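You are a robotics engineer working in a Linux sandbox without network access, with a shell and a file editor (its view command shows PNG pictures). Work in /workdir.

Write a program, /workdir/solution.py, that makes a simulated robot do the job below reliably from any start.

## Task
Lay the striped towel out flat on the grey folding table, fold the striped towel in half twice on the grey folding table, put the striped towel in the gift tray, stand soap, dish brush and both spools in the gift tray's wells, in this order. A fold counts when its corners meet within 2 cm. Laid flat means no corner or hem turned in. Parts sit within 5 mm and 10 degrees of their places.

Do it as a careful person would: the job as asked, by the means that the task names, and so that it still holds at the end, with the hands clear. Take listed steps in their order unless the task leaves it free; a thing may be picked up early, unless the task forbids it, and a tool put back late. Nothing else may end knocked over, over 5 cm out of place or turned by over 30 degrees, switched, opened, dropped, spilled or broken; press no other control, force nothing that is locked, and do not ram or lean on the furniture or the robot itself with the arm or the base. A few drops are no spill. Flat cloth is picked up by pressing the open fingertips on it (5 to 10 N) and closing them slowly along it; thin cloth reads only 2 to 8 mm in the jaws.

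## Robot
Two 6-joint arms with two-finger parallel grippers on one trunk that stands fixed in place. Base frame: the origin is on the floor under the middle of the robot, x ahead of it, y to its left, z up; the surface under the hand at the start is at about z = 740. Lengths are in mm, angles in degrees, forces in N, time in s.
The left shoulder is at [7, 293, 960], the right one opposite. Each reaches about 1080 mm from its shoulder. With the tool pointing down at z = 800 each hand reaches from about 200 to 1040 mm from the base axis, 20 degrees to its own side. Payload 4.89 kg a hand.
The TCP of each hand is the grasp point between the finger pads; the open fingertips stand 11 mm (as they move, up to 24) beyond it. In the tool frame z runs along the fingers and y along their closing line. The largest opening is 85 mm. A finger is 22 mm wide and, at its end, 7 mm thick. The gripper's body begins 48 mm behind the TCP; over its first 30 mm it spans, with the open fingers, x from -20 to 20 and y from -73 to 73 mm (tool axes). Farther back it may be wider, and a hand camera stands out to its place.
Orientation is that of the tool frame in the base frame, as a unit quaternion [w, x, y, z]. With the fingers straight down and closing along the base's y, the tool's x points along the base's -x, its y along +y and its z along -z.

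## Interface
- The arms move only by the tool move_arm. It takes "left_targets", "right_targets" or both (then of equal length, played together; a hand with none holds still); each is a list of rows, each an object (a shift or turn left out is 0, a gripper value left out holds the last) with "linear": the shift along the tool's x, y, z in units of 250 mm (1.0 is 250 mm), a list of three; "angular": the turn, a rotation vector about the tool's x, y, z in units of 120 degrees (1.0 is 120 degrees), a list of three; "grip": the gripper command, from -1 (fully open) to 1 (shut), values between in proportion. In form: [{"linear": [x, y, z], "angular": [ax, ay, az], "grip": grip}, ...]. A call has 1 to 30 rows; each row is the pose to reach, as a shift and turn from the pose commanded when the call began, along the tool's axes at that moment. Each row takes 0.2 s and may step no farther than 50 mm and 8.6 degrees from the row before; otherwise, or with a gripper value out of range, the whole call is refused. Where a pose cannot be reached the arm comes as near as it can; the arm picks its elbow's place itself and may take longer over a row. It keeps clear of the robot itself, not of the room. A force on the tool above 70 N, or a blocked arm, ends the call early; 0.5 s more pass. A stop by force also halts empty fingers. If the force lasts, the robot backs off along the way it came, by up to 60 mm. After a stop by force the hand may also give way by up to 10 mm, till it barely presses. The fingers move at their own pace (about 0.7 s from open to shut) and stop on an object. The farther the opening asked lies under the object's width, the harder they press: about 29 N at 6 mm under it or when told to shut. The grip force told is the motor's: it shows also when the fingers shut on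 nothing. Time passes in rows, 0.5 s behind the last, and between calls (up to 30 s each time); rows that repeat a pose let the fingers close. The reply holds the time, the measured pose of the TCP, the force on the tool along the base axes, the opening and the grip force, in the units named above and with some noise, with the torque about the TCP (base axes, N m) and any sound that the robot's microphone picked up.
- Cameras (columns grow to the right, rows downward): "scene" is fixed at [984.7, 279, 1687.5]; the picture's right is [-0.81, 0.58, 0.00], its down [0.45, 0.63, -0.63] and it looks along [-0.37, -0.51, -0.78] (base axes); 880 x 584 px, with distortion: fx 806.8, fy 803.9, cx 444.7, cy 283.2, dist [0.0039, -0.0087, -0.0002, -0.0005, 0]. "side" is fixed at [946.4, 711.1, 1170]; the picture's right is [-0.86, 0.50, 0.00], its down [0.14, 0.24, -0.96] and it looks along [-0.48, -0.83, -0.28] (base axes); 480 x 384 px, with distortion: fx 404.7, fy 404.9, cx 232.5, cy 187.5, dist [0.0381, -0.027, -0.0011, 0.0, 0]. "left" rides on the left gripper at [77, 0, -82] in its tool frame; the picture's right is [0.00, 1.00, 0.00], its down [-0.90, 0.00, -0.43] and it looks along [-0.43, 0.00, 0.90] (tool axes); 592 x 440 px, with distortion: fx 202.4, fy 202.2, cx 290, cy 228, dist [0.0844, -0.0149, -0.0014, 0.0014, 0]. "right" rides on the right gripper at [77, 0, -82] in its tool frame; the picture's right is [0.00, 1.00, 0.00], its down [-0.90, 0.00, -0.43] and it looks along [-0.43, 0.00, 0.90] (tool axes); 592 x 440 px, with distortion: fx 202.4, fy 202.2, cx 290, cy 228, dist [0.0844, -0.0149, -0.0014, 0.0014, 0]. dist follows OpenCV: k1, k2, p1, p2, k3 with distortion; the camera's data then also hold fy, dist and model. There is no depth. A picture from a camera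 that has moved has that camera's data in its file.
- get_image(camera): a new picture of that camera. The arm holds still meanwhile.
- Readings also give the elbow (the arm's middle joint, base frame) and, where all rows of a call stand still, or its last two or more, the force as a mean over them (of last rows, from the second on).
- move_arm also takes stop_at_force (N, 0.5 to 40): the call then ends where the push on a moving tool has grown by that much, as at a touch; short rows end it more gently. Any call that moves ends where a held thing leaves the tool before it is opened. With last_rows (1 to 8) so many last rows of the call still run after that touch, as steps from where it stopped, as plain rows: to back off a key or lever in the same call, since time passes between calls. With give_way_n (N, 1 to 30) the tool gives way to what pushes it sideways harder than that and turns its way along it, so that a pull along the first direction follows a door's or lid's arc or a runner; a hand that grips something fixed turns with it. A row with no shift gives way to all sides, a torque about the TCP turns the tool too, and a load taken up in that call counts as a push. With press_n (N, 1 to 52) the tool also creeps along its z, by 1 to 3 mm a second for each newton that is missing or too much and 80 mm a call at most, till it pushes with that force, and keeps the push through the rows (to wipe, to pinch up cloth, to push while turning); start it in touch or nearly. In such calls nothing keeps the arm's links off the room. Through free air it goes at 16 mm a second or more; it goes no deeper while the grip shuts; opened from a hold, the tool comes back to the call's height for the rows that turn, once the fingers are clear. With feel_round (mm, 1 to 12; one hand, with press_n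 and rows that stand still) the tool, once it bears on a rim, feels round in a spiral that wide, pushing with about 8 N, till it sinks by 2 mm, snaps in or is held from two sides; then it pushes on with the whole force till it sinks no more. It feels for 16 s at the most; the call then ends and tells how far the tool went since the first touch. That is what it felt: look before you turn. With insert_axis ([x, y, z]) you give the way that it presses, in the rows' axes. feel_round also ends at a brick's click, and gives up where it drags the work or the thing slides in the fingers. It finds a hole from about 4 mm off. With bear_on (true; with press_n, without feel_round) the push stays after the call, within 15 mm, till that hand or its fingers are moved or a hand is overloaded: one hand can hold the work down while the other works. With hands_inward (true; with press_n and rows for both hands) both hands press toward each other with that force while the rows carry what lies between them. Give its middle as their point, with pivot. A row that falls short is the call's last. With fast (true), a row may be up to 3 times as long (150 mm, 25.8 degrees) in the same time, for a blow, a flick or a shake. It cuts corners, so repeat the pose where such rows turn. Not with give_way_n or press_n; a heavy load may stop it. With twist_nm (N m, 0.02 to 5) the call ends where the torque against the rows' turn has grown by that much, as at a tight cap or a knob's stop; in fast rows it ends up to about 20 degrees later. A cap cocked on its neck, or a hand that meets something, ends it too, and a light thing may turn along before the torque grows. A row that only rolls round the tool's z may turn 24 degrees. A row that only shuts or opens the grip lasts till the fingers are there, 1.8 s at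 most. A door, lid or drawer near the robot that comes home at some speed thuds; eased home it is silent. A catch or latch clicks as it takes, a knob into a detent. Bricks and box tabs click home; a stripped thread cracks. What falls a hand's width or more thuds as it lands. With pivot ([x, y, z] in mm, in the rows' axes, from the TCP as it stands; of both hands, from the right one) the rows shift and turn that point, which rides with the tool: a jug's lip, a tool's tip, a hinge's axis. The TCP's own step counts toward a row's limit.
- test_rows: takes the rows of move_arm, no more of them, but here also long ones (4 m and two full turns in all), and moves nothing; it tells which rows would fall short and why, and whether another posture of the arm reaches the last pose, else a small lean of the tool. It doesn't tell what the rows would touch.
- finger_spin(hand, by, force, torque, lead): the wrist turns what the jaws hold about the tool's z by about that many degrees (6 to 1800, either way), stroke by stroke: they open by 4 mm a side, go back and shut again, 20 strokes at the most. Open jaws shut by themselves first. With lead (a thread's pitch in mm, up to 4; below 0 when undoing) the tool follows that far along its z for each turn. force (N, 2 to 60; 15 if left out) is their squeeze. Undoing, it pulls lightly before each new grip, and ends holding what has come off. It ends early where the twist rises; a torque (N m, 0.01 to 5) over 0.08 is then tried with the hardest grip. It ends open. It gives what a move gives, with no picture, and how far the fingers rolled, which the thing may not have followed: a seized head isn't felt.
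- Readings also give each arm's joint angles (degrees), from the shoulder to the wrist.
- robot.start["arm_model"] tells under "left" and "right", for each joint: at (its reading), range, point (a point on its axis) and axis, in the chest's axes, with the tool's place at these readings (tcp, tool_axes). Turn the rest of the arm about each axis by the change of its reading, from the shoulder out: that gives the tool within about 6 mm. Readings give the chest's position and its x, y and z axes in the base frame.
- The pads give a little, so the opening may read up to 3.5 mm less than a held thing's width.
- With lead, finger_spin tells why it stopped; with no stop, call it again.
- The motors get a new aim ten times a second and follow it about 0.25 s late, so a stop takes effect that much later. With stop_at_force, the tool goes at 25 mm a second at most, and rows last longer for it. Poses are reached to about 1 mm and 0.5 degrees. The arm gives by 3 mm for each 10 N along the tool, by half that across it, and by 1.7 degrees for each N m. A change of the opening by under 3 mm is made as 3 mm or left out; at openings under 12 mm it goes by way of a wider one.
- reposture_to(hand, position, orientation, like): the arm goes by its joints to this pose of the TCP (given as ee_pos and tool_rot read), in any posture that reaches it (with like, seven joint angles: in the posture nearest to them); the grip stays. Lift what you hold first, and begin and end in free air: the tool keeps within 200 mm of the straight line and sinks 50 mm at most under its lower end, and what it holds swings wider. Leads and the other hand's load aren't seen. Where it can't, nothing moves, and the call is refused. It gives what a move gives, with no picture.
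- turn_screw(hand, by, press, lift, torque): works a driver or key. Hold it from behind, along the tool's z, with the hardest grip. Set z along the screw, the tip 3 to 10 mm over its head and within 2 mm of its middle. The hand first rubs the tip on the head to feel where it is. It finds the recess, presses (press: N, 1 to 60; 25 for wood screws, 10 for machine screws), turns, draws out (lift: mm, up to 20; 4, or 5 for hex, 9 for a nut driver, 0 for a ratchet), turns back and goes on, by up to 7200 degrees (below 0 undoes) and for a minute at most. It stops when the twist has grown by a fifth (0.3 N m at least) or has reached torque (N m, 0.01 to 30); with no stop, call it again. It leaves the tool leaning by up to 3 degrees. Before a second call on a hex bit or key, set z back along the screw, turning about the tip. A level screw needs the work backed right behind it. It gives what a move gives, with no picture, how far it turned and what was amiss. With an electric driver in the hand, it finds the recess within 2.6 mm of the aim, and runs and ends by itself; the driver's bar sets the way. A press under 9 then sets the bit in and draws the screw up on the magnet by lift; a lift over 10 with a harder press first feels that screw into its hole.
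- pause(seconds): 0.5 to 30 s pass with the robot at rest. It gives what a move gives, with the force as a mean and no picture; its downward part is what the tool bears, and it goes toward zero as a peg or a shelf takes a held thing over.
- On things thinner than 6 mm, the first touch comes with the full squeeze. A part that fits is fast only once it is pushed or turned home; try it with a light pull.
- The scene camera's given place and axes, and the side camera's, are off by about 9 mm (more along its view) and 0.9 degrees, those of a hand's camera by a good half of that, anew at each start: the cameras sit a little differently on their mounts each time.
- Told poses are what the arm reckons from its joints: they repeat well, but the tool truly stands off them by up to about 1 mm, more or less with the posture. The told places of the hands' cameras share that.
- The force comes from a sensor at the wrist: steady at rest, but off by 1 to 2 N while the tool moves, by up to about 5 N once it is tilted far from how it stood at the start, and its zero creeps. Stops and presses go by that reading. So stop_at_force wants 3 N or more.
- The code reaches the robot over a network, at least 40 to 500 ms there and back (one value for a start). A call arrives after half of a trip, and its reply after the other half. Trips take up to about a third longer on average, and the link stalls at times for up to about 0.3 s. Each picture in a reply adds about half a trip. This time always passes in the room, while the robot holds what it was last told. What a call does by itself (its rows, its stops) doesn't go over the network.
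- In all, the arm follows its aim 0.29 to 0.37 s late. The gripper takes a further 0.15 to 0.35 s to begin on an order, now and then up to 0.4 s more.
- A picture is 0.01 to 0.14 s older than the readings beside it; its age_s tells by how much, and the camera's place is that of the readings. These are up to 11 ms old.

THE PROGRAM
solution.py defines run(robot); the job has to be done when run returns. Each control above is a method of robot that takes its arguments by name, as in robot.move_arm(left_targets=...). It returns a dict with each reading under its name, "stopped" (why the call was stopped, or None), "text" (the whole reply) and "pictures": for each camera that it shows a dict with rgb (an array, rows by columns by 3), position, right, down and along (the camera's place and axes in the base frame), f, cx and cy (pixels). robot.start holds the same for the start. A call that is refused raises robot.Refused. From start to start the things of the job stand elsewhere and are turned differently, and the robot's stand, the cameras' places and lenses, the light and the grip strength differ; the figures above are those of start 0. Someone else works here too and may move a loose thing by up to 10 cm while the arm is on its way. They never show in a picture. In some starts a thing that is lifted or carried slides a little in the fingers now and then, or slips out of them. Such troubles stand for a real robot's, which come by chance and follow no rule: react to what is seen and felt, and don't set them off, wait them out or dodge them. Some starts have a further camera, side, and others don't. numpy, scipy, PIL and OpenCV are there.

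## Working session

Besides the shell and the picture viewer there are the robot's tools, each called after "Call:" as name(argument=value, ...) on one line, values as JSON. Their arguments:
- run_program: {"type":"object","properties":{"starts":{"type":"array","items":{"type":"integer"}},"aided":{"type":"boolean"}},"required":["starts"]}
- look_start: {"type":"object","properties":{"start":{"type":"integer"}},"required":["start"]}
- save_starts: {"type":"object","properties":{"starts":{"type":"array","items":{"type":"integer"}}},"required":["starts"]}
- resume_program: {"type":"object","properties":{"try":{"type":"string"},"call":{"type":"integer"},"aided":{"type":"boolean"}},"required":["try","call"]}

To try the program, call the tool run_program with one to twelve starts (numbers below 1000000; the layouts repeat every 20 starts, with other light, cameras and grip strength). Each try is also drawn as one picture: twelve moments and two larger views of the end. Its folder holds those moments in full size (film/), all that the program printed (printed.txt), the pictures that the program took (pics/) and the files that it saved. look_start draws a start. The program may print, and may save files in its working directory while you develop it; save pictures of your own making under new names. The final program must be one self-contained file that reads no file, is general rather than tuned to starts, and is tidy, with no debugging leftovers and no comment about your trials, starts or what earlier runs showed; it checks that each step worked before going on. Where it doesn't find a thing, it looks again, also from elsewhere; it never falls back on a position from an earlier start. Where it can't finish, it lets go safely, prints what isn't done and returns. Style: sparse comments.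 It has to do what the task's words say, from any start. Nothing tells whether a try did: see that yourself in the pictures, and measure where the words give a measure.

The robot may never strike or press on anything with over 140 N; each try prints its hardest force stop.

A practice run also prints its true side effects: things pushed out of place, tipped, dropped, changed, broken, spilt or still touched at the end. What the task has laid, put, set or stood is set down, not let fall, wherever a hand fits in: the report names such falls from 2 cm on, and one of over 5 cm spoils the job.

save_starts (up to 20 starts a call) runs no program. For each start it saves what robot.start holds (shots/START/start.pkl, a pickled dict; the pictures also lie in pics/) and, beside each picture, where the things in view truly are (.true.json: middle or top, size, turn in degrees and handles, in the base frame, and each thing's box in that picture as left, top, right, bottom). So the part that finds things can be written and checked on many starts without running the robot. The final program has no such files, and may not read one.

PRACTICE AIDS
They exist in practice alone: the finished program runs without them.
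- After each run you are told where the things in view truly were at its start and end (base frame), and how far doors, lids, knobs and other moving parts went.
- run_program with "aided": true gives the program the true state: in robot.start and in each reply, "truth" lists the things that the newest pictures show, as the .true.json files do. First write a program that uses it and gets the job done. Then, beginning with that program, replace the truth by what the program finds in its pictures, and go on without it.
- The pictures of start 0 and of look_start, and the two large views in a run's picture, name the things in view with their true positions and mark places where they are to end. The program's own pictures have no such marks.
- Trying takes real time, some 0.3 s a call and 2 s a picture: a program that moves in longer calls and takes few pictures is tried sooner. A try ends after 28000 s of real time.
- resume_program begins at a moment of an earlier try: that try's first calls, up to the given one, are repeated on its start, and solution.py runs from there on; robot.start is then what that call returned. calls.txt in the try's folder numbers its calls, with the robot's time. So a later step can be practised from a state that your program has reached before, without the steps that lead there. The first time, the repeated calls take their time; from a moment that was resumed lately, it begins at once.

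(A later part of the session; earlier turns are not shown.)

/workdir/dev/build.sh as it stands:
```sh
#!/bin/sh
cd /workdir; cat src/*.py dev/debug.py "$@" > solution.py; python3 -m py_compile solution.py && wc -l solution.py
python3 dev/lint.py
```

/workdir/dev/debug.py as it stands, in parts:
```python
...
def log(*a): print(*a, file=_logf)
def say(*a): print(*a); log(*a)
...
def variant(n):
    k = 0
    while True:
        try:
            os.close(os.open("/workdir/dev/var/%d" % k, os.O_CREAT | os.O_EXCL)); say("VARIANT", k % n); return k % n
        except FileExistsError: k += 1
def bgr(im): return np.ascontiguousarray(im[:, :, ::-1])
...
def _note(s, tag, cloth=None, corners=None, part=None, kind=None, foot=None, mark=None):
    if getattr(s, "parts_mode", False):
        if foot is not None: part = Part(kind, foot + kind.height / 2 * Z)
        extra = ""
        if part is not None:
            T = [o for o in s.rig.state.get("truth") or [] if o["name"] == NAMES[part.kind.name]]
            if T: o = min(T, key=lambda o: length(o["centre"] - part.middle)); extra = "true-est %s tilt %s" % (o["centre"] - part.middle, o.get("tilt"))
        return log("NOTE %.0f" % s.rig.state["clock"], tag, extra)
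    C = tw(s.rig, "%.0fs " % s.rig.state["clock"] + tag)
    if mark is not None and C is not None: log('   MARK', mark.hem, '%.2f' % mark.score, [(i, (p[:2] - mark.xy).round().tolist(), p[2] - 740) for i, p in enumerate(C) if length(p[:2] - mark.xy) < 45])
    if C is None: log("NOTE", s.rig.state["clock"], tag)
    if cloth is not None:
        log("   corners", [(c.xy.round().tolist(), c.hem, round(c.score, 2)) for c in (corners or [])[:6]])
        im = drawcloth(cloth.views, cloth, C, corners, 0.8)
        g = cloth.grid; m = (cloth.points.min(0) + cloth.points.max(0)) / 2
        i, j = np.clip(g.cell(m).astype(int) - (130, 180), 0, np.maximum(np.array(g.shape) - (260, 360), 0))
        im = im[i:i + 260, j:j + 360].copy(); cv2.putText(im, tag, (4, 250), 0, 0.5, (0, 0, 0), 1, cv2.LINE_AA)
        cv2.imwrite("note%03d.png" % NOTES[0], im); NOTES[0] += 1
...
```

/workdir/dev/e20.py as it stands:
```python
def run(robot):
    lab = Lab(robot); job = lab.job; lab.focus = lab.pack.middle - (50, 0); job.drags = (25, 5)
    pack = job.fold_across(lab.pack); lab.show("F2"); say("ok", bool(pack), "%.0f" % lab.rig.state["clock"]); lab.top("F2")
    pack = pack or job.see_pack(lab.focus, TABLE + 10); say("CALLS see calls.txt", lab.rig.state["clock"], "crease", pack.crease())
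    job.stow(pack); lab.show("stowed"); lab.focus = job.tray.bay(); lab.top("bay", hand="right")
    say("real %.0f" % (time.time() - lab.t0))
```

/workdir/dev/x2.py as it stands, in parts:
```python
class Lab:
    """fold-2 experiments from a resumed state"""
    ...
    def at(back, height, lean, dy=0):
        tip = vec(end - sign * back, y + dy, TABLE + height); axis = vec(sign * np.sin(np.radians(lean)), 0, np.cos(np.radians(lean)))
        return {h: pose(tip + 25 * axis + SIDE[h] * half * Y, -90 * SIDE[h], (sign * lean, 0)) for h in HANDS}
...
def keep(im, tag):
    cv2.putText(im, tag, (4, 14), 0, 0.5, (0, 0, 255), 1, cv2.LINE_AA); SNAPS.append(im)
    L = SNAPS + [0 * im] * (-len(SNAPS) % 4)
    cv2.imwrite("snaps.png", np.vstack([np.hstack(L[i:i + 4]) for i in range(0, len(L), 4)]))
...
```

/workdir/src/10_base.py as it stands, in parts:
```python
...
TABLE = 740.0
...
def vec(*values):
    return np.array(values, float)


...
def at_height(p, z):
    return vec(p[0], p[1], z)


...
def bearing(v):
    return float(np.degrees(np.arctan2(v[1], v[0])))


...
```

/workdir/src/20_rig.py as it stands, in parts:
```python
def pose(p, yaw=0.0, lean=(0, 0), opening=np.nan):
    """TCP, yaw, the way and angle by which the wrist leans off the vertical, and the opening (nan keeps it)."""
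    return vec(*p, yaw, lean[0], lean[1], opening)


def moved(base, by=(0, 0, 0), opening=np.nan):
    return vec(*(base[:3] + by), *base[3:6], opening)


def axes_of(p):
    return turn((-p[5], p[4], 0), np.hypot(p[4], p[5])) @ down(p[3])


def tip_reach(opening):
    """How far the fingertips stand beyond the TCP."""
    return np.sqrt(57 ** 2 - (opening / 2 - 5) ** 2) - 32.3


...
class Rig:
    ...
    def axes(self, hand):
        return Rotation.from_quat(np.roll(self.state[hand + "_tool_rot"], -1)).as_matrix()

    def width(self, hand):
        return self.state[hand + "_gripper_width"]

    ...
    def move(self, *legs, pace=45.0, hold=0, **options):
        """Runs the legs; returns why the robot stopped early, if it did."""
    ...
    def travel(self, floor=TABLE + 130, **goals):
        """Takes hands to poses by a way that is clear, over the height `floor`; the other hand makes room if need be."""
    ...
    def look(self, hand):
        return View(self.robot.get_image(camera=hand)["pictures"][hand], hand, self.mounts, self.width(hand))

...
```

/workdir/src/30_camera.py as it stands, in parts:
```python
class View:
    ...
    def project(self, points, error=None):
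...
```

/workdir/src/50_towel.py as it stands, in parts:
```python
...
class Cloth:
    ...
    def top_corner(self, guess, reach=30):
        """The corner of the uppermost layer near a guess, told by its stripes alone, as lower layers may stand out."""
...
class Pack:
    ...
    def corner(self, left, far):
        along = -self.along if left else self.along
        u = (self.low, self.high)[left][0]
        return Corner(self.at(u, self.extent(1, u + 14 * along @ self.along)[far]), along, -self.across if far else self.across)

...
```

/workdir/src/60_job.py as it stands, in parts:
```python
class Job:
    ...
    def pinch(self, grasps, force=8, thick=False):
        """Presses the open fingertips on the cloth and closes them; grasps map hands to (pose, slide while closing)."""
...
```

```bash
cd /workdir; cat >> src/10_base.py <<'EOF'
def tipped(tip, yaw, lean):
    """The pose that puts the shut fingertips at a point."""
    p = pose(tip, yaw, lean)
    return moved(p, -tip_reach(0) * axes_of(p)[:, 2])


EOF
tail -16 src/10_base.py; sed -i 's/p\[2\] - 740) for i, p/int(p[2] - 740)) for i, p/; s/(p\[:2\] - mark.xy).round().tolist()/(p[:2] - mark.xy).round().astype(int).tolist()/' dev/debug.py
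cat > dev/lg.sh <<'EOF'
#!/bin/sh
grep -E "TOWEL|MARK|SHORT|short|NOTE" /workdir/runs/$1*/log.txt | sed 's/ open .* top / top /; s/ sides.*//; s/^TOWEL //; s/, /,/g; s/np.float64//g; s/array//g' | awk '/MARK/{print substr(prev,1,index(prev,"[[")-1) $0; prev=""; next} {if(prev!="")print prev; prev=$0} END{print prev}' | cut -c1-220
EOF
sh dev/build.sh dev/x2.py dev/e20.py
```

```text
def turn(axis, deg):
    x, y, z = unit(axis)
    K = np.array([[0, -z, y], [z, 0, -x], [-y, x, 0]])
    return np.eye(3) + np.sin(np.radians(deg)) * K + (1 - np.cos(np.radians(deg))) * K @ K


def down(yaw=0.0):
    return turn(Z, yaw) @ np.diag([-1.0, 1.0, -1.0])


def tipped(tip, yaw, lean):
    """The pose that puts the shut fingertips at a point."""
    p = pose(tip, yaw, lean)
    return moved(p, -tip_reach(0) * axes_of(p)[:, 2])


1720 solution.py
```

Call:
resume_program(try="044_start51", call=98, aided=true)

```text
start 51: the program ran to its end; ended at 319 s after 63 calls; force stops 0; side effects: none; picture: runs/065_start51/film.png
truly, at the start (base frame, mm): striped towel middle [518.0, 6.0, 762.0], its own corners [[488.0, 132.0, 741.0], [568.0, 45.0, 741.0], [446.0, -28.0, 750.0], [547.0, 80.0, 774.0]], 25% lying open; grey folding table top [688.0, 103.0, 740.0], turned -90.0 degrees; gift tray top [508.0, -262.0, 745.0], turned -90.0 degrees; round soap middle [736.0, -474.0, 757.0], turned -164.0 degrees; dish brush middle [517.0, -532.0, 771.0], turned -169.0 degrees; yarn spool middle [383.0, -456.0, 765.0], turned 178.0 degrees; yarn spool middle [502.0, -453.0, 765.0], turned -135.0 degrees; gift tray middle [542.0, -262.0, 752.0], turned -90.0 degrees
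truly, at the end (base frame, mm): striped towel middle [487.0, -262.0, 750.0], its own corners [[423.0, -166.0, 751.0], [425.0, -168.0, 748.0], [444.0, -160.0, 762.0], [423.0, -168.0, 754.0]], 24% lying open; grey folding table top [688.0, 103.0, 740.0], turned -90.0 degrees; gift tray top [508.0, -262.0, 745.0], turned -90.0 degrees; round soap middle [736.0, -474.0, 757.0], turned -164.0 degrees; dish brush middle [517.0, -532.0, 771.0], turned -169.0 degrees; yarn spool middle [383.0, -456.0, 765.0], turned 178.0 degrees; yarn spool middle [502.0, -453.0, 765.0], turned -135.0 degrees; gift tray middle [542.0, -262.0, 752.0], turned -90.0 degrees; folded baby jumper middle [524.0, 655.0, 802.0], turned -90.0 degrees
F2        [[-5,-3,3],[-3,-3,0],[14,6,13],[-6,1,5]] xy 21 3d 23 top 41 w 84.9 85.2
ok True 285
CALLS see calls.txt 287.3 crease 578.3929556775583
stowed    [[-6,0,3],[-4,-2,0],[15,6,14],[-6,-2,6]] xy 22 3d 25 top 27 w 58.9 59.2
real 211
```

```bash
cd /workdir; sh dev/lg.sh 065
```

```text
 [[426,232,748],[431,232,743],[697,228,741],[692,229,749]] top 750.0
F1 [[426,232,748],[431,232,743],[697,228,741],[692,229,749]] top 750.0
197s top    MARK 1 0.96 [(0,[-2,0],8),(1,[2,0],3)]
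200s top    MARK 0 0.98 [(2,[5,-3],1),(3,[0,-2],9)]
202s top    MARK 0 0.97 []
217s pinched [[436,231,748],[439,231,743],[698,225,741],[688,225,742]] top 751.0
220s flight    MARK 1 0.98 [(0,[-4,-2],8),(1,[-2,-2],3)]
228s turned [[437,231,748],[439,231,743],[636,154,743],[437,232,758]] top 782.0
240s loose {'left': (([633.4,154.4]),(0.9534164067253545))} [[437,231,746],[439,231,743],[636,154,743],[434,234,748]] top 783.0
245s top    MARK 0 0.95 [(0,[5,-2],6),(1,[7,-2],3),(3,[2,1],8)]
247s top    MARK 0 0.97 [(2,[0,-1],3)]
259s pinched [[437,231,747],[439,231,743],[629,166,740],[436,235,748]] top 783.0
261s flight    MARK 0 0.97 [(0,[1,-4],7),(1,[3,-4],3),(3,[0,0],8)]
269s turned [[437,231,747],[439,231,743],[461,239,761],[436,235,749]] top 781.0
281s loose {} [[437,231,746],[439,231,743],[456,240,756],[436,235,748]] top 781.0
285s top    MARK 0 0.89 [(0,[-11,-5],6),(1,[-9,-5],3),(2,[8,4],16),(3,[-12,-1],8)]
285s fold2 [[0.0,0.0],[-8.0,-0.0],[4.0,0.0]] spread 12.3 size [199.9 120.3] [[437,231,746],[439,231,743],[456,240,756],[436,235,748]] top 781.0
F2 [[437,231,746],[439,231,743],[456,240,756],[436,235,748]] top 781.0
 [[437,231,746],[439,231,743],[456,240,756],[436,235,748]] top 781.0
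287s stow drag 25 lean 0 [[437,231,746],[439,231,743],[456,240,756],[436,235,748]] top 781.0
298s stow pinched [[434,233,746],[436,231,743],[458,243,758],[434,237,748]] top 770.0
301s stow up [[510,235,790],[516,236,793],[497,243,816],[502,235,794]] top 909.0
310s stow down [[424,-165,758],[425,-166,751],[443,-160,764],[423,-167,759]] top 777.0
stowed [[423,-166,751],[425,-168,748],[444,-160,762],[423,-168,754]] top 767.0
 [[423,-166,751],[425,-168,748],[444,-160,762],[423,-168,754]] top 767.0
```

View /workdir/runs/065_start51/snaps.png

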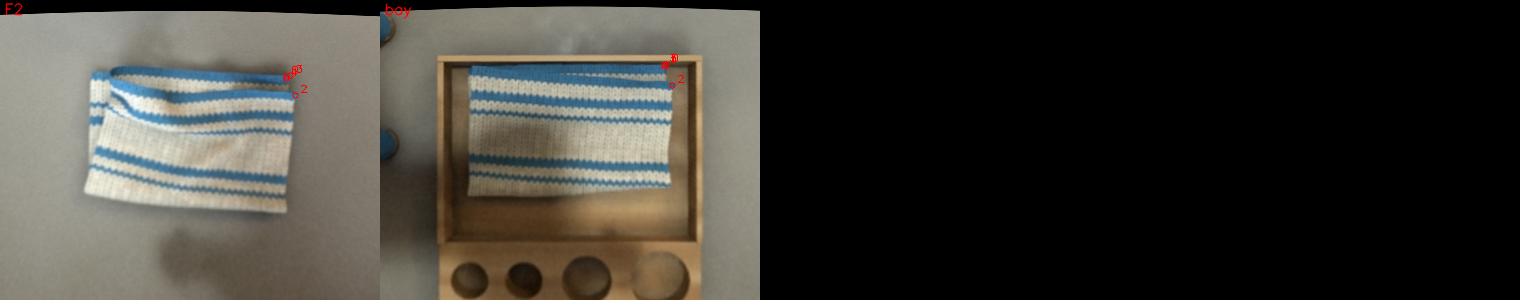

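```bash
cd /workdir; cat dev/lv.py; grep -v TOWEL runs/065_start51/log.txt | grep -v MARK | cut -c1-170 | sed -n '8,48p'; python3 dev/lv.py 3 0.9 065_start51:4,5,7,8,9,10
```

```text
exec(open('/workdir/dev/lib.py').read())
# usage: cols scale run:i,j,k ...   (negative = from the end)
cols,sc=int(sys.argv[1]),float(sys.argv[2]); ims=[]
for a in sys.argv[3:]:
    run,idx=a.split(':'); n=len(glob.glob(f'/workdir/runs/{run}/view*.pkl'))
    for i in idx.split(','):
        v=runview(run,int(i)%n); im=bgr(v.rgb)
        for o in v.truth or []:
            if o['name']=='striped towel':
                for k,p in enumerate(v.project(np.array(o['own_corners']))):
                    if np.abs(p).max()<2000: cv2.circle(im,tuple(np.int32(p).tolist()),2,(0,0,255),-1)
        im=cv2.resize(im[20:300,130:460],None,fx=sc,fy=sc,interpolation=cv2.INTER_CUBIC); cv2.putText(im,'%s:%d'%(run[9:],v.index),(4,16),0,0.5,(0,255,255),1); ims.append(im)
while len(ims)%cols: ims.append(0*ims[0])
cv2.imwrite('/tmp/a.png',np.vstack([np.hstack(ims[i:i+cols]) for i in range(0,len(ims),cols)]))
  [202.1|1.2s] {} None l p[736.2  45.7 826. ] y0 l[0. 0.] f[ 0.  -0.4  0.1] w85.2
  look left 3 w85
  [205.8|1.9s] {} None l p[677.4 218.9 830.5] y-90 l[0. 0.] f[-0.2 -0.5 -0.2] w22.9 r p[673.2  47.4 830.1] y90 l[0. 0.] f[ 0.  -0.8 -0.2] w31.9
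  [207.0|1.0s] {'pace': 30} None l p[677.4 218.4 780.5] y-90 l[0. 0.] f[-0.1  0.1  0.3] w22.9 r p[674.3  46.8 780.2] y90 l[0. 0.] f[ 0.3 -0.5  0.1] w31.9
  [209.4|5.3s] {'hold': 7, 'press_n': 6} None l p[677.6 218.5 766. ] y-90 l[-0. -0.] f[-1.5  0.3  8.4] w22.9 r p[674.3  46.7 765.7] y90 l[-0. -0.] f[ 0.2 -1.   7.9] w32.5
  [216.9|24.1s] {'press_n': 6} None l p[677.3 218.  766.6] y-90 l[-0.  0.] f[-0.8 -2.2  4.8] w1.6 r p[674.1  47.4 766.7] y90 l[-0. -0.] f[-1.4  1.1  7.5] w1.6
  [219.7|8.6s] {'pace': 18} None l p[569.  219.8 858.6] y-90 l[-15.   0.] f[ 0.  -0.6 -0.4] w1.6 r p[568.5  48.  858.7] y90 l[-15.   0.] f[ 1.7  0.1 -0.9] w1.6
  look left 4 w2
  [223.0|9.7s] {'pace': 15, 'hold': 1} None l p[443.  220.2 781.9] y-90 l[-50.   0.] f[ 0.  -0.7 -0.1] w1.6 r p[445.9  48.2 780.5] y90 l[-50.   0.] f[ 4.2 -0.5 -1. ] w1.6
  [224.8|3.5s] {} None l p[442.9 221.2 781.6] y-90 l[-50.   0.] f[ 0.3 -0.4 -0.3] w23.6 r p[445.7  50.6 782.2] y90 l[-50.   0.] f[ 4.  -1.  -1.4] w23.6
  [226.3|3.1s] {'pace': 10} None l p[419.1 220.7 801.1] y-90 l[-50.   0.] f[ 0.1 -0.1 -0.5] w23.6 r p[422.5  49.1 800.6] y90 l[-50.   0.] f[ 4.1 -0.7 -1.4] w23.6
  [228.5|1.4s] {} None l p[445.  220.9 865. ] y-90 l[0. 0.] f[-0.2 -0.2 -0.7] w23.6 r p[447.9  49.5 864.5] y90 l[0. 0.] f[ 0.   0.1 -0.4] w23.6
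  [232.0|2.3s] {} None l p[462.4 217.5 794.2] y-0 l[0. 0.] f[0.1 0.  0.1] w13.6
  [233.7|1.4s] {'pace': 8} None l p[447.9 216.7 776.2] y-0 l[0. 0.] f[-0.1  0.   0.2] w13.6
  [235.5|3.6s] {'hold': 4, 'press_n': 12} None l p[447.5 217.2 766.7] y-0 l[ 0. -0.] f[-12.7   1.9  46. ] w13.6
  [236.7|1.8s] {} None l p[446.5 217.  821.6] y-0 l[ 0. -0.] f[-0.3 -0.2 -0.3] w13.6
  [240.3|2.0s] {} None l p[ 399.6  421.3 1019.6] y0 l[0. 0.] f[ 0.1 -0.3 -0.2] w13.6 r p[563.3 135.6 953.2] y0 l[0. 0.] f[ 0.4 -0.5 -0.5] w85.2
  look right 5 w85
  [244.7|2.3s] {} None l p[502.1 223.  832.6] y0 l[0. 0.] f[-0.1 -0.2  0.2] w85.2 r p[ 400.3 -330.  1019.7] y0 l[0. 0.] f[ 0.5  0.1 -0.6] w85.2
  look left 6 w85
  [247.2|1.3s] {} None l p[672.7 155.1 826.4] y0 l[0. 0.] f[ 0.3 -0.4  0.1] w85.2
  look left 7 w85
  [252.1|2.5s] {} None l p[616.9 156.8 828.8] y-137 l[0. 0.] f[ 0.1 -0.2 -0.1] w22.9 r p[ 400.5 -329.7 1019.9] y0 l[0. 0.] f[ 0.1 -0.2 -0.1] w85.2
  [253.3|0.6s] {'pace': 30} None l p[617.6 156.6 780.6] y-137 l[0. 0.] f[0.2 0.1 0.4] w22.9
  [255.7|2.7s] {'hold': 7, 'press_n': 6} None l p[618.2 156.9 765.1] y-137 l[-0. -0.] f[-0.8  0.2  4.9] w23.2
  [258.9|6.2s] {'press_n': 6} None l p[618.3 157.3 765.4] y-137 l[-0. -0.] f[-1.5  0.4  5.6] w1.9
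  [261.1|5.8s] {'pace': 18} None l p[540.8 186.1 834.9] y-116 l[-15.   0.] f[ 0.1 -0.2  0. ] w1.9
  look left 8 w2
  [264.0|7.4s] {'pace': 15, 'hold': 1} None l p[446.4 223.7 780.6] y-90 l[-50.   0.] f[ 0.2 -0.4 -0.1] w2.5
  [265.7|3.4s] {} None l p[446.5 222.8 781.6] y-90 l[-50.   0.] f[ 0.3 -0.6 -0.3] w24.5
  [267.1|1.8s] {'pace': 10} None l p[424.  224.2 801.4] y-90 l[-50.   0.] f[ 0.2 -0.4 -0.6] w24.5
  [269.4|1.1s] {} None l p[448.5 223.1 864.9] y-90 l[0. 0.] f[-0.3  0.  -0.3] w24.5
  [272.8|1.7s] {} None l p[465.9 219.8 794.5] y-0 l[0. 0.] f[0.  0.1 0.5] w14.3
  [274.4|2.4s] {'pace': 8} None l p[451.2 219.5 776. ] y-0 l[0. 0.] f[ 0.1 -0.3  0.4] w14.3
  [276.2|4.0s] {'hold': 4, 'press_n': 12} None l p[451.2 219.4 768.2] y0 l[ 0. -0.] f[-1.5 -0.6 11.5] w14.3
  [277.4|2.6s] {} None l p[450.7 219.8 823.6] y0 l[ 0. -0.] f[-0.1  0.1 -0.3] w14.3
  [281.1|1.8s] {} None l p[ 400.1  420.7 1019.3] y0 l[0. 0.] f[ 0.  -0.2 -0.3] w14.3 r p[566.5 137.8 953.8] y0 l[0. 0.] f[0.3 0.1 0.1] w85.2
  look right 9 w85
  [285.4|2.2s] {} None l p[507.8 225.6 833.3] y0 l[0. 0.] f[0.  0.  0.2] w84.9 r p[ 400.4 -330.5 1018.4] y0 l[0. 0.] f[0.5 0.  0. ] w85.2
  look left 10 w85
F2        [[-5,-3,3],[-3,-3,0],[14,6,13],[-6,1,5]] xy 21 3d 23 top 41 w 84.9 85.2
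```

View /tmp/a.png

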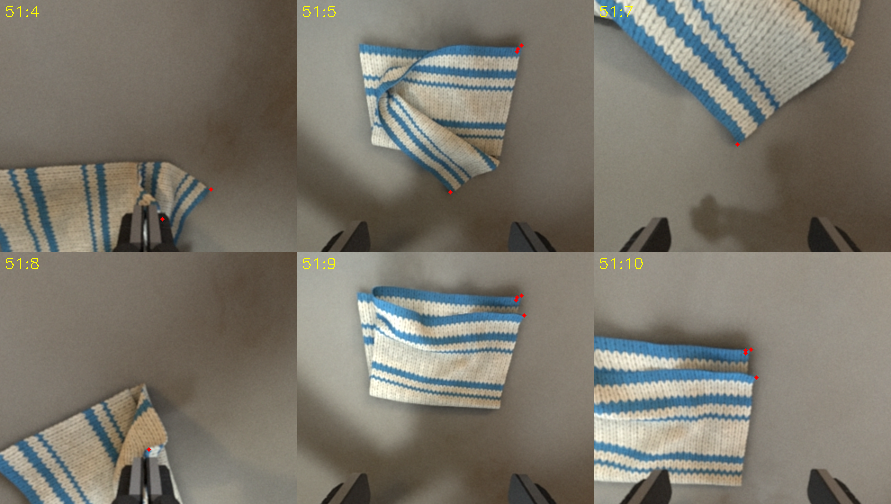

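```bash
cd /workdir; cat > dev/e21.py <<'EOF'
def jaws(lab, tag, hand="left", k=2.6):
    rig = lab.rig; v = rig.look(hand); uv = v.project(rig.at(hand) + rig.axes(hand) @ vec(11, 0, 24))
    keep(cv2.warpAffine(bgr(v.rgb), np.array([[k, 0, 190 - k * uv[0]], [0, k, 150 - k * uv[1]]]), (380, 300), flags=cv2.INTER_CUBIC), tag)
def trial(lab, c, face, w, lean, inset, force):
    job, rig = lab.job, lab.rig
    c = job.top_corner(c, TABLE + 5, 25)
    p = pose(at_height(c.at(inset, face + w / 2), TABLE + 40), bearing(c.along), -lean * c.inward, w)
    rig.travel(TABLE + 80, right=moved(p, 25 * Z, w))
    job.pinch({"right": (p, (0, 0))}, force, True); w1 = rig.width("right"); low = rig.aim["right"].copy()
    r = rig.move({"right": moved(low, at_height(25 * c.inward, 70))}, pace=18, hold=2); tag = "f%d w%d l%.1f i%d %dN: %.1f %.1f" % (face, w, lean, inset, force, w1, rig.width("right")); say(tag, r); jaws(lab, tag, "right")
    rig.move({"right": moved(low, at_height(-10 * c.inward, 10))}, pace=18); rig.move({"right": moved(low, at_height(-24 * c.inward, 8), 40)}); rig.move({"right": moved(rig.aim["right"], 60 * Z)})
V = [(-4, 44, 2.5, 12, 8), (3, 42, 0, 14, 8), (-4, 34, 3, 12, 8), (3, 32, 0, 19, 6)]
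def run(robot):
    lab = Lab(robot); k = variant(4)
    a, b = V[k], V[(k + 1) % 4]
    trial(lab, lab.pack.corner(0, 1), *a); trial(lab, lab.pack.corner(0, 0), *b); trial(lab, lab.pack.corner(0, 1), *a); trial(lab, lab.pack.corner(0, 0), *b)
    say("real %.0f" % (time.time() - lab.t0))
EOF
rm -f dev/var/*; sh dev/build.sh dev/x2.py dev/e21.py
```

```text
1731 solution.py
ATTR? self drags 1277
```

Call:
resume_program(try="044_start51", call=98)

```text
start 51: the program crashed; ended at 192 s after 1 calls; force stops 0; side effects: none; picture: runs/066_start51/film.png
truly, at the start (base frame, mm): striped towel middle [518.0, 6.0, 762.0], its own corners [[488.0, 132.0, 741.0], [568.0, 45.0, 741.0], [446.0, -28.0, 750.0], [547.0, 80.0, 774.0]], 25% lying open; grey folding table top [688.0, 103.0, 740.0], turned -90.0 degrees; gift tray top [508.0, -262.0, 745.0], turned -90.0 degrees; round soap middle [736.0, -474.0, 757.0], turned -164.0 degrees; dish brush middle [517.0, -532.0, 771.0], turned -169.0 degrees; yarn spool middle [383.0, -456.0, 765.0], turned 178.0 degrees; yarn spool middle [502.0, -453.0, 765.0], turned -135.0 degrees; gift tray middle [542.0, -262.0, 752.0], turned -90.0 degrees
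truly, at the end (base frame, mm): striped towel middle [560.0, 136.0, 743.0], its own corners [[426.0, 232.0, 748.0], [431.0, 232.0, 743.0], [697.0, 228.0, 741.0], [692.0, 229.0, 749.0]], 52% lying open; grey folding table top [688.0, 103.0, 740.0], turned -90.0 degrees; gift tray top [508.0, -262.0, 745.0], turned -90.0 degrees; round soap middle [736.0, -474.0, 757.0], turned -164.0 degrees; dish brush middle [517.0, -532.0, 771.0], turned -169.0 degrees; yarn spool middle [383.0, -456.0, 765.0], turned 178.0 degrees; yarn spool middle [502.0, -453.0, 765.0], turned -135.0 degrees; folded baby jumper middle [524.0, 655.0, 802.0], turned -90.0 degrees; folded baby jumper middle [524.0, 651.0, 777.0], turned -89.0 degrees; folded baby jumper middle [528.0, 655.0, 752.0], turned -91.0 degrees; gift tray middle [542.0, -262.0, 752.0], turned -90.0 degrees
Traceback (most recent call last):
  File "solution.py", line 1728, in run
    lab = Lab(robot); k = variant(4)
  File "solution.py", line 1578, in __init__
    C = tw(s.rig); c = true(s.rig, "striped towel", "corners")[0][:, :2].mean(0)
                       ~~~~~~~~~~~~~~~~~~~~~~~~~~~~~~~~~~~~~~~^^^
IndexError: list index out of range
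```

```bash
cd /workdir && wc -l src/*.py && cat src/10_base.py src/20_rig.py src/30_camera.py
```

```text
   65 src/10_base.py
  228 src/20_rig.py
   83 src/30_camera.py
   78 src/40_tray.py
  230 src/50_towel.py
  124 src/55_parts.py
  503 src/60_job.py
  158 src/70_wells.py
 1469 total
"""Flatten and fold the striped towel, lay it in the gift tray and stand the four parts in the wells."""
from contextlib import suppress
from functools import cached_property
from itertools import combinations, permutations, product

import cv2
import numpy as np
from scipy import ndimage
from scipy.optimize import least_squares
from scipy.spatial.transform import Rotation

HANDS = ("left", "right")
SIDE = {"left": 1, "right": -1}
X, Y, Z = np.eye(3)
TABLE = 740.0


class Trouble(Exception):
    pass


def vec(*values):
    return np.array(values, float)


def unit(v):
    return np.asarray(v, float) / (np.linalg.norm(v) + 1e-12)


def length(v):
    return float(np.linalg.norm(v))


def at_height(p, z):
    return vec(p[0], p[1], z)


def heading(deg):
    return vec(np.cos(np.radians(deg)), np.sin(np.radians(deg)))


def bearing(v):
    return float(np.degrees(np.arctan2(v[1], v[0])))


def wrap(deg):
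    return (deg + 180) % 360 - 180


def turn(axis, deg):
    x, y, z = unit(axis)
    K = np.array([[0, -z, y], [z, 0, -x], [-y, x, 0]])
    return np.eye(3) + np.sin(np.radians(deg)) * K + (1 - np.cos(np.radians(deg))) * K @ K


def down(yaw=0.0):
    return turn(Z, yaw) @ np.diag([-1.0, 1.0, -1.0])


def tipped(tip, yaw, lean):
    """The pose that puts the shut fingertips at a point."""
    p = pose(tip, yaw, lean)
    return moved(p, -tip_reach(0) * axes_of(p)[:, 2])


def pose(p, yaw=0.0, lean=(0, 0), opening=np.nan):
    """TCP, yaw, the way and angle by which the wrist leans off the vertical, and the opening (nan keeps it)."""
    return vec(*p, yaw, lean[0], lean[1], opening)


def moved(base, by=(0, 0, 0), opening=np.nan):
    return vec(*(base[:3] + by), *base[3:6], opening)


def axes_of(p):
    return turn((-p[5], p[4], 0), np.hypot(p[4], p[5])) @ down(p[3])


def tip_reach(opening):
    """How far the fingertips stand beyond the TCP."""
    return np.sqrt(57 ** 2 - (opening / 2 - 5) ** 2) - 32.3


class Arm:
    JOINTS = [0, 1, 3, 4, 5, 6]

    def __init__(self, start, hand):
        model, chest, axes = start["arm_model"][hand], np.array(start["chest position"]), np.array(start["chest axes"])
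        self.zero = np.array(model["at"])[self.JOINTS]
        self.range = np.array(model["range"])[self.JOINTS]
        self.point = chest + np.array(model["point"])[self.JOINTS] @ axes
        self.axis = np.array([unit(a) for a in np.array(model["axis"])[self.JOINTS] @ axes])
        self.tcp = chest + np.array(model["tcp"]) @ axes
        self.tool = (np.array(model["tool_axes"]) @ axes).T

    def forward(self, q):
        R, t, points, axes = np.eye(3), np.zeros(3), [], []
        for p, a, angle in zip(self.point, self.axis, q - self.zero):
            points.append(R @ p + t)
            axes.append(R @ a)
            S = turn(a, angle)
            R, t = R @ S, R @ (p - S @ p) + t
        return R @ self.tcp + t, R @ self.tool, np.array(points), np.array(axes)

    def solve(self, target, q):
        R = axes_of(target)
        for _ in range(25):
            tcp, tool, points, axes = self.forward(q)
            error = np.r_[target[:3] - tcp, 200 * Rotation.from_matrix(R @ tool.T).as_rotvec()]
            if length(error) < 1:
                inside = np.all((q > self.range[:, 0] + 3) & (q < self.range[:, 1] - 3))
                return q if inside and q[2] > 17 and abs(np.sin(np.radians(q[4]))) > 0.25 else None
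            J = np.r_[np.cross(axes, tcp - points).T, 200 * axes.T]
            step = np.degrees(np.linalg.solve(J.T @ J + 20 * np.eye(6), J.T @ error))
            q = q + step * min(1, 23 / np.abs(step).max())

    def spheres(self, q, opening):
        """Spheres (x, y, z, radius) round the arm and hand; the last eight are the fingertips."""
        tcp, tool, (_, shoulder, elbow, wrist1, wrist2, _), _ = self.forward(q)
        out, head, tip = unit(wrist1 - wrist2), tcp - 242 * tool[:, 2], tip_reach(opening)
        links = [(shoulder, elbow - 131 * out, 62), (elbow - 131 * out, elbow + 15 * out, 62), (elbow, wrist1, 48),
                 (wrist1 + 15 * out, wrist2, 46), (wrist2 - 20 * unit(head - wrist2), head, 46)]
        hand = [((0, 0, -265), (0, 0, -100), 44), ((40, 0, -105), (80, 0, -90), 27), ((-45, 0, -105), (-45, 0, -65), 27)]
        hand += [((0, s * 35, -70), (0, s * (opening / 2 + 14), -35), 19) for s in (-1, 1)]
        hand += [((0, s * (opening / 2 + 4), tip - 32), (0, s * (opening / 2 + 1), tip - 10), 11) for s in (-1, 1)]
        links += [(tcp + tool @ a, tcp + tool @ b, r) for a, b, r in hand]
        return np.vstack([np.c_[np.linspace(a, b, n), np.full(n, r)] for a, b, r in links
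                          for n in [2 + int(length(b - a) / r / 0.7)]])


def gap(a, b):
    return (np.linalg.norm(a[:, None, :3] - b[None, :, :3], axis=2) - a[:, None, 3] - b[None, :, 3]).min()


def interpolate(start, legs, pace, angle):
    """Rows of poses along straight legs; each leg maps hands to poses."""
    rows, now = [], dict(start)
    for leg in legs:
        goal = {h: np.where(np.isnan(leg[h]), now[h], leg[h]) if h in leg else now[h] for h in HANDS}
        steps = max(max(length(d[:3]) / pace, length(d[3:6]) / angle) for d in (goal[h] - now[h] for h in HANDS))
        n = max(1, int(np.ceil(steps - 1e-3)))
        rows += [{h: np.r_[now[h][:6] + i / n * (goal[h] - now[h])[:6], goal[h][6]] for h in HANDS} for i in range(1, n + 1)]
        now = goal
    return rows


class Rig:
    """Moves the hands by absolute poses, plans clear ways and takes pictures."""

    HOME = {"left": pose((400, 420, 1020)), "right": pose((400, -330, 1020))}

    def __init__(self, robot):
        self.robot, self.state = robot, robot.start
        self.arms = {h: Arm(robot.start, h) for h in HANDS}
        self.mounts = {h: np.zeros(6) for h in HANDS}
        self.aim, self.sunk = {}, {h: 0.0 for h in HANDS}
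        for h in HANDS:
            self.aim[h] = pose((0, 0, 0), opening=self.width(h) if self.width(h) > 12 else 0)
            self.sync(h)
        self.back = np.inf
        self.wall = min((s[:, 1] - s[:, 3]).min() for s in [self.arms["right"].spheres(self.joints("right"), 85)]) - 20

    def at(self, hand):
        return np.array(self.state[hand + "_ee_pos"], float)

    def axes(self, hand):
        return Rotation.from_quat(np.roll(self.state[hand + "_tool_rot"], -1)).as_matrix()

    def width(self, hand):
        return self.state[hand + "_gripper_width"]

    def force(self, hand):
        return np.array(self.state[hand + "_force"], float)

    def joints(self, hand):
        return np.array(self.state[hand + "_joint angles"], float)[Arm.JOINTS]

    def commanded(self, hand):
        return self.at(hand) + self.sunk[hand] * self.axes(hand)[:, 2]

    def sync(self, hand):
        R, old = self.axes(hand), self.aim[hand]
        lean = -unit(R[:2, 2]) * np.degrees(np.arccos(np.clip(-R[2, 2], -1, 1)))
        yaw = bearing((turn((lean[1], -lean[0], 0), length(lean)) @ R)[:, 1]) - 90
        self.aim[hand] = pose(self.commanded(hand), old[3] + wrap(yaw - old[3]), lean, old[6])

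    def move(self, *legs, pace=45.0, hold=0, **options):
        """Runs the legs; returns why the robot stopped early, if it did."""
        hands = [h for h in HANDS if any(h in leg for leg in legs)]
        rows = interpolate(self.aim, legs, pace, 7.5)
        rows += rows[-1:] * hold
        for chunk in np.array_split(rows, -(-len(rows) // 30)):
            targets = {}
            for h in hands:
                p, R = self.commanded(h), self.axes(h)
                targets[h + "_targets"] = [
                    {"linear": (R.T @ (row[h][:3] - p) / 250).tolist(),
                     "angular": (np.degrees(Rotation.from_matrix(R.T @ axes_of(row[h])).as_rotvec()) / 120).tolist(),
                     "grip": float(np.clip(1 - row[h][6] / 42.5, -1, 1))} for row in chunk]
            self.state = self.robot.move_arm(**targets, **options)
            stopped = self.state["stopped"]
            for h in hands:
                slack = 18 if self.sunk[h] else 8
                self.aim[h], self.sunk[h] = chunk[-1][h], 0.3 * options.get("press_n", 0)
                off = length(self.at(h) - self.aim[h][:3]) > slack or np.trace(self.axes(h).T @ axes_of(self.aim[h])) < 2.995
                if off or stopped or "press_n" in options:
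                    self.sync(h)
                if off and not stopped and "press_n" not in options:
                    stopped = "fell short"
            if stopped:
                return stopped

    def must(self, *legs, **options):
        stopped = self.move(*legs, **options)
        if stopped:
            raise Trouble(f"a move ended early ({stopped})")

    def grip(self, **openings):
        self.move({h: moved(self.aim[h], opening=w) for h, w in openings.items()})

    def clearance(self, *legs, things=None, enough=-np.inf, skip=0):
        """The least room along the legs, leaving out the first `skip` of them; -inf if out of reach."""
        q, now, least = {h: self.joints(h) for h in HANDS}, self.aim, np.inf
        bodies = {h: self.arms[h].spheres(q[h], now[h][6]) for h in HANDS}
        for k, leg in enumerate(legs):
            rows = interpolate(now, [leg], *((250, 50) if k < skip else (50, 16)))
            for row in rows:
                for h in leg:
                    q[h] = self.arms[h].solve(row[h], q[h])
                    if q[h] is None:
                        return -np.inf
                    if k >= skip or row is rows[-1]:
                        bodies[h] = self.arms[h].spheres(q[h], row[h][6])
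                if k >= skip or (row is rows[-1] and k == skip - 1):
                    both = np.vstack([bodies[h] for h in leg])
                    least = min(least, gap(*bodies.values()), (both[:, 1] - both[:, 3]).min() - self.wall, self.back - (both[:, 0] + both[:, 3]).max(),
                                *((bodies[h][:-8, 2] - bodies[h][:-8, 3]).min() - TABLE + 8 for h in leg),
                                np.inf if things is None else gap(both, things) + 8)
                    if least < enough:
                        return least
            now = rows[-1]
        return least

    def travel(self, floor=TABLE + 130, **goals):
        """Takes hands to poses by a way that is clear, over the height `floor`; the other hand makes room if need be."""
        def raised(p, back=0):
            return moved(p, vec(-back, 0, max(0, floor - p[2])))

        ends = {h: np.r_[raised(p)[:6], p[6]] for h, p in goals.items()}
        low = [h for h in HANDS if self.aim[h][2] < floor - 5]
        rises = [{h: raised(self.aim[h], back) for h in low} for back in (0, 50)]
        rises.append({**self.HOME, **rises[0]})
        singles = [{h: p} for h, p in ends.items()]
        away = {h: self.HOME[h] for h in HANDS if h not in goals}
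        routes = [[ends], singles, singles[::-1], [{**away, **ends}], [away, ends], [self.HOME, ends],
                  *([{h: self.HOME[h]}, self.HOME, *order] for h in HANDS for order in (singles, singles[::-1]))]
        sink = {h: p for h, p in goals.items() if p[2] < floor}
        for rise, need, route in product(rises, (25, 8, 0), routes):
            legs = [leg for leg in (rise, *route, sink) if leg]
            if self.clearance(*legs, enough=need, skip=bool(rise)) >= need:
                return self.must(*legs)
        raise Trouble("no clear way for the hands")

    def retreat(self):
        """Lifts both hands and takes them home, by the joints if no straight way is clear."""
        try:
            self.travel(**self.HOME)
        except Trouble:
            for h in sorted(HANDS, key=lambda h: -self.at(h)[2]):
                self.move({h: moved(self.aim[h], Z * max(0, TABLE + 160 - self.aim[h][2]))})
                with suppress(self.robot.Refused):
                    self.state = self.robot.reposture_to(hand=h, position=self.HOME[h][:3].tolist(), orientation=[0.0, 0.0, 1.0, 0.0],
                                                         like=list(self.robot.start[h + "_joint angles"]))
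                    self.aim[h][3], self.sunk[h] = 0, 0.0
                    self.sync(h)

    def view_pose(self, hand, target, distance, yaw=0.0, lean=(0, 0)):
        """A pose from which the target shows in the part of the picture that the fingers leave free."""
        R = axes_of(pose(target, yaw, lean))
        return pose(target - R @ (distance * unit((-0.15, 0, 1)) + vec(77, 0, -82)), yaw, lean, 85)

    def look(self, hand):
        return View(self.robot.get_image(camera=hand)["pictures"][hand], hand, self.mounts, self.width(hand))

    def look_at(self, target, options):
        """A view of the target by the first of the options (hand, distance, yaw, lean) that has room."""
        for hand, *how in options:
            goal, other = self.view_pose(hand, target, *how), HANDS[hand == "left"]
            if self.clearance({hand: goal, other: self.HOME[other]}, skip=1) > 15:
                self.travel(**{hand: goal})
                return self.look(hand)


class View:
    """A hand camera's picture, with the pose corrected by the estimated error of its mount."""

    def __init__(self, picture, hand, mounts, opening=85.0):
        self.picture, self.hand, self.mounts = picture, hand, mounts
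        self.rgb = np.asarray(picture["rgb"])
        self.K = np.array([[picture["f"], 0, picture["cx"]], [0, picture["fy"], picture["cy"]], [0, 0, 1]], float)
        self.dist = np.array(picture["dist"], float)
        self.log = np.log(self.rgb.astype(np.float32) + 8)
        self.free = np.zeros(self.rgb.shape[:2], np.uint8)
        self.free[2:-2, 2:-2] = 1
        inner, outer = 0.9 * opening - 22, 0.9 * opening + 62
        for s in (-1, 1):
            outline = [(inner, 0), (outer - 18, 0), (outer + 25, 55), (330, 130), (330, 230), (0, 230), (0, 95), (inner + 15, 95)]
            cv2.fillPoly(self.free, [np.int32([(picture["cx"] + s * u, picture["cy"] + 8 + v) for u, v in outline])], 0)

    @cached_property
    def chroma(self):
        """Red and blue against green, measured from the grey of the table."""
        values = self.log[..., ::2] - self.log[..., 1:2]
        some = values[self.free > 0][::23]
        grey = np.median(some[some[:, 0] - some[:, 1] < np.percentile(some[:, 0] - some[:, 1], 15) + 0.22], axis=0)
        return values - grey

    def pose(self, error=None):
        error = self.mounts[self.hand] if error is None else error
        axes = np.array([self.picture[k] for k in ("right", "down", "along")], float).T
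        return np.array(self.picture["position"], float) + axes @ error[:3], axes @ Rotation.from_rotvec(np.radians(error[3:])).as_matrix()

    def project(self, points, error=None):
        position, axes = self.pose(error)
        d = (np.asarray(points, float) - position) @ axes
        x, y = (d[..., i] / np.maximum(d[..., 2], 1e-3) for i in (0, 1))
        k1, k2, p1, p2, k3 = self.dist
        r2 = np.minimum(x * x + y * y, 4.5)
        s = 1 + r2 * (k1 + r2 * (k2 + r2 * k3))
        u, v = x * s + 2 * p1 * x * y + p2 * (r2 + 2 * x * x), y * s + p1 * (r2 + 2 * y * y) + 2 * p2 * x * y
        return np.stack([self.K[0, 2] + self.K[0, 0] * u, self.K[1, 2] + self.K[1, 1] * v], -1)

    def sample(self, image, points):
        uv = np.clip(self.project(points), -9, 9999).astype(np.float32)
        values = cv2.remap(image, uv[..., 0], uv[..., 1], cv2.INTER_LINEAR)
        return values, cv2.remap(self.free, uv[..., 0], uv[..., 1], cv2.INTER_NEAREST) > 0


class Grid:
    """A level raster over the table: rows run along x, columns along y."""

    def __init__(self, centre, half, step):
        self.step = step
        self.origin = np.asarray(centre[:2], float) - half
        self.shape = tuple((2 * np.broadcast_to(half, 2) / step).astype(int) + 1)

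    def xy(self, cells):
        return self.origin + self.step * np.asarray(cells, float)

    def cell(self, xy):
        return (np.asarray(xy, float)[..., :2] - self.origin) / self.step

    def points(self, z):
        xy = self.xy(np.moveaxis(np.indices(self.shape), 0, -1))
        return np.dstack([xy, np.full(self.shape, z)])


def find_edges(view, image, points, normals, reach):
    """Pixels near the given points where the image rises most steeply along the normals."""
    uv = view.project(points)
    way = view.project(points + normals) - uv
    offsets = np.linspace(-reach, reach, 33)
    offsets = np.r_[2 * offsets[0] - offsets[1], offsets, 2 * offsets[-1] - offsets[-2]]
    values, seen = view.sample(image, points[:, None] + offsets[:, None] * normals[:, None])
    slope = (values[:, 2:] - values[:, :-2]) / (offsets[2] - offsets[0])
    slope = ndimage.gaussian_filter1d(slope, 1.5, axis=1, mode="nearest")
    best = (slope * np.exp(-0.5 * (offsets[1:-1] / reach) ** 2)).argmax(1).clip(1, 31)
    before, peak, after = (slope[np.arange(len(best)), best + i] for i in (-1, 0, 1))
    shift = offsets[best + 1] + (offsets[1] - offsets[0]) * np.clip((before - after) / np.minimum(before - 2 * peak + after, -1e-9) / 2, -1, 1)
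    along = view.project(points + np.cross(normals, Z)) - uv
    across = along[:, ::-1] * (1, -1) / (np.linalg.norm(along, axis=1)[:, None] + 1e-9)
    steep = peak / (np.abs((way * across).sum(1)) + 1e-9)
    valid = seen.all(1) & (best > 1) & (best < 31)
    return view.project(points + shift[:, None] * normals), across, np.where(valid, steep, 0), seen.all(1)
```

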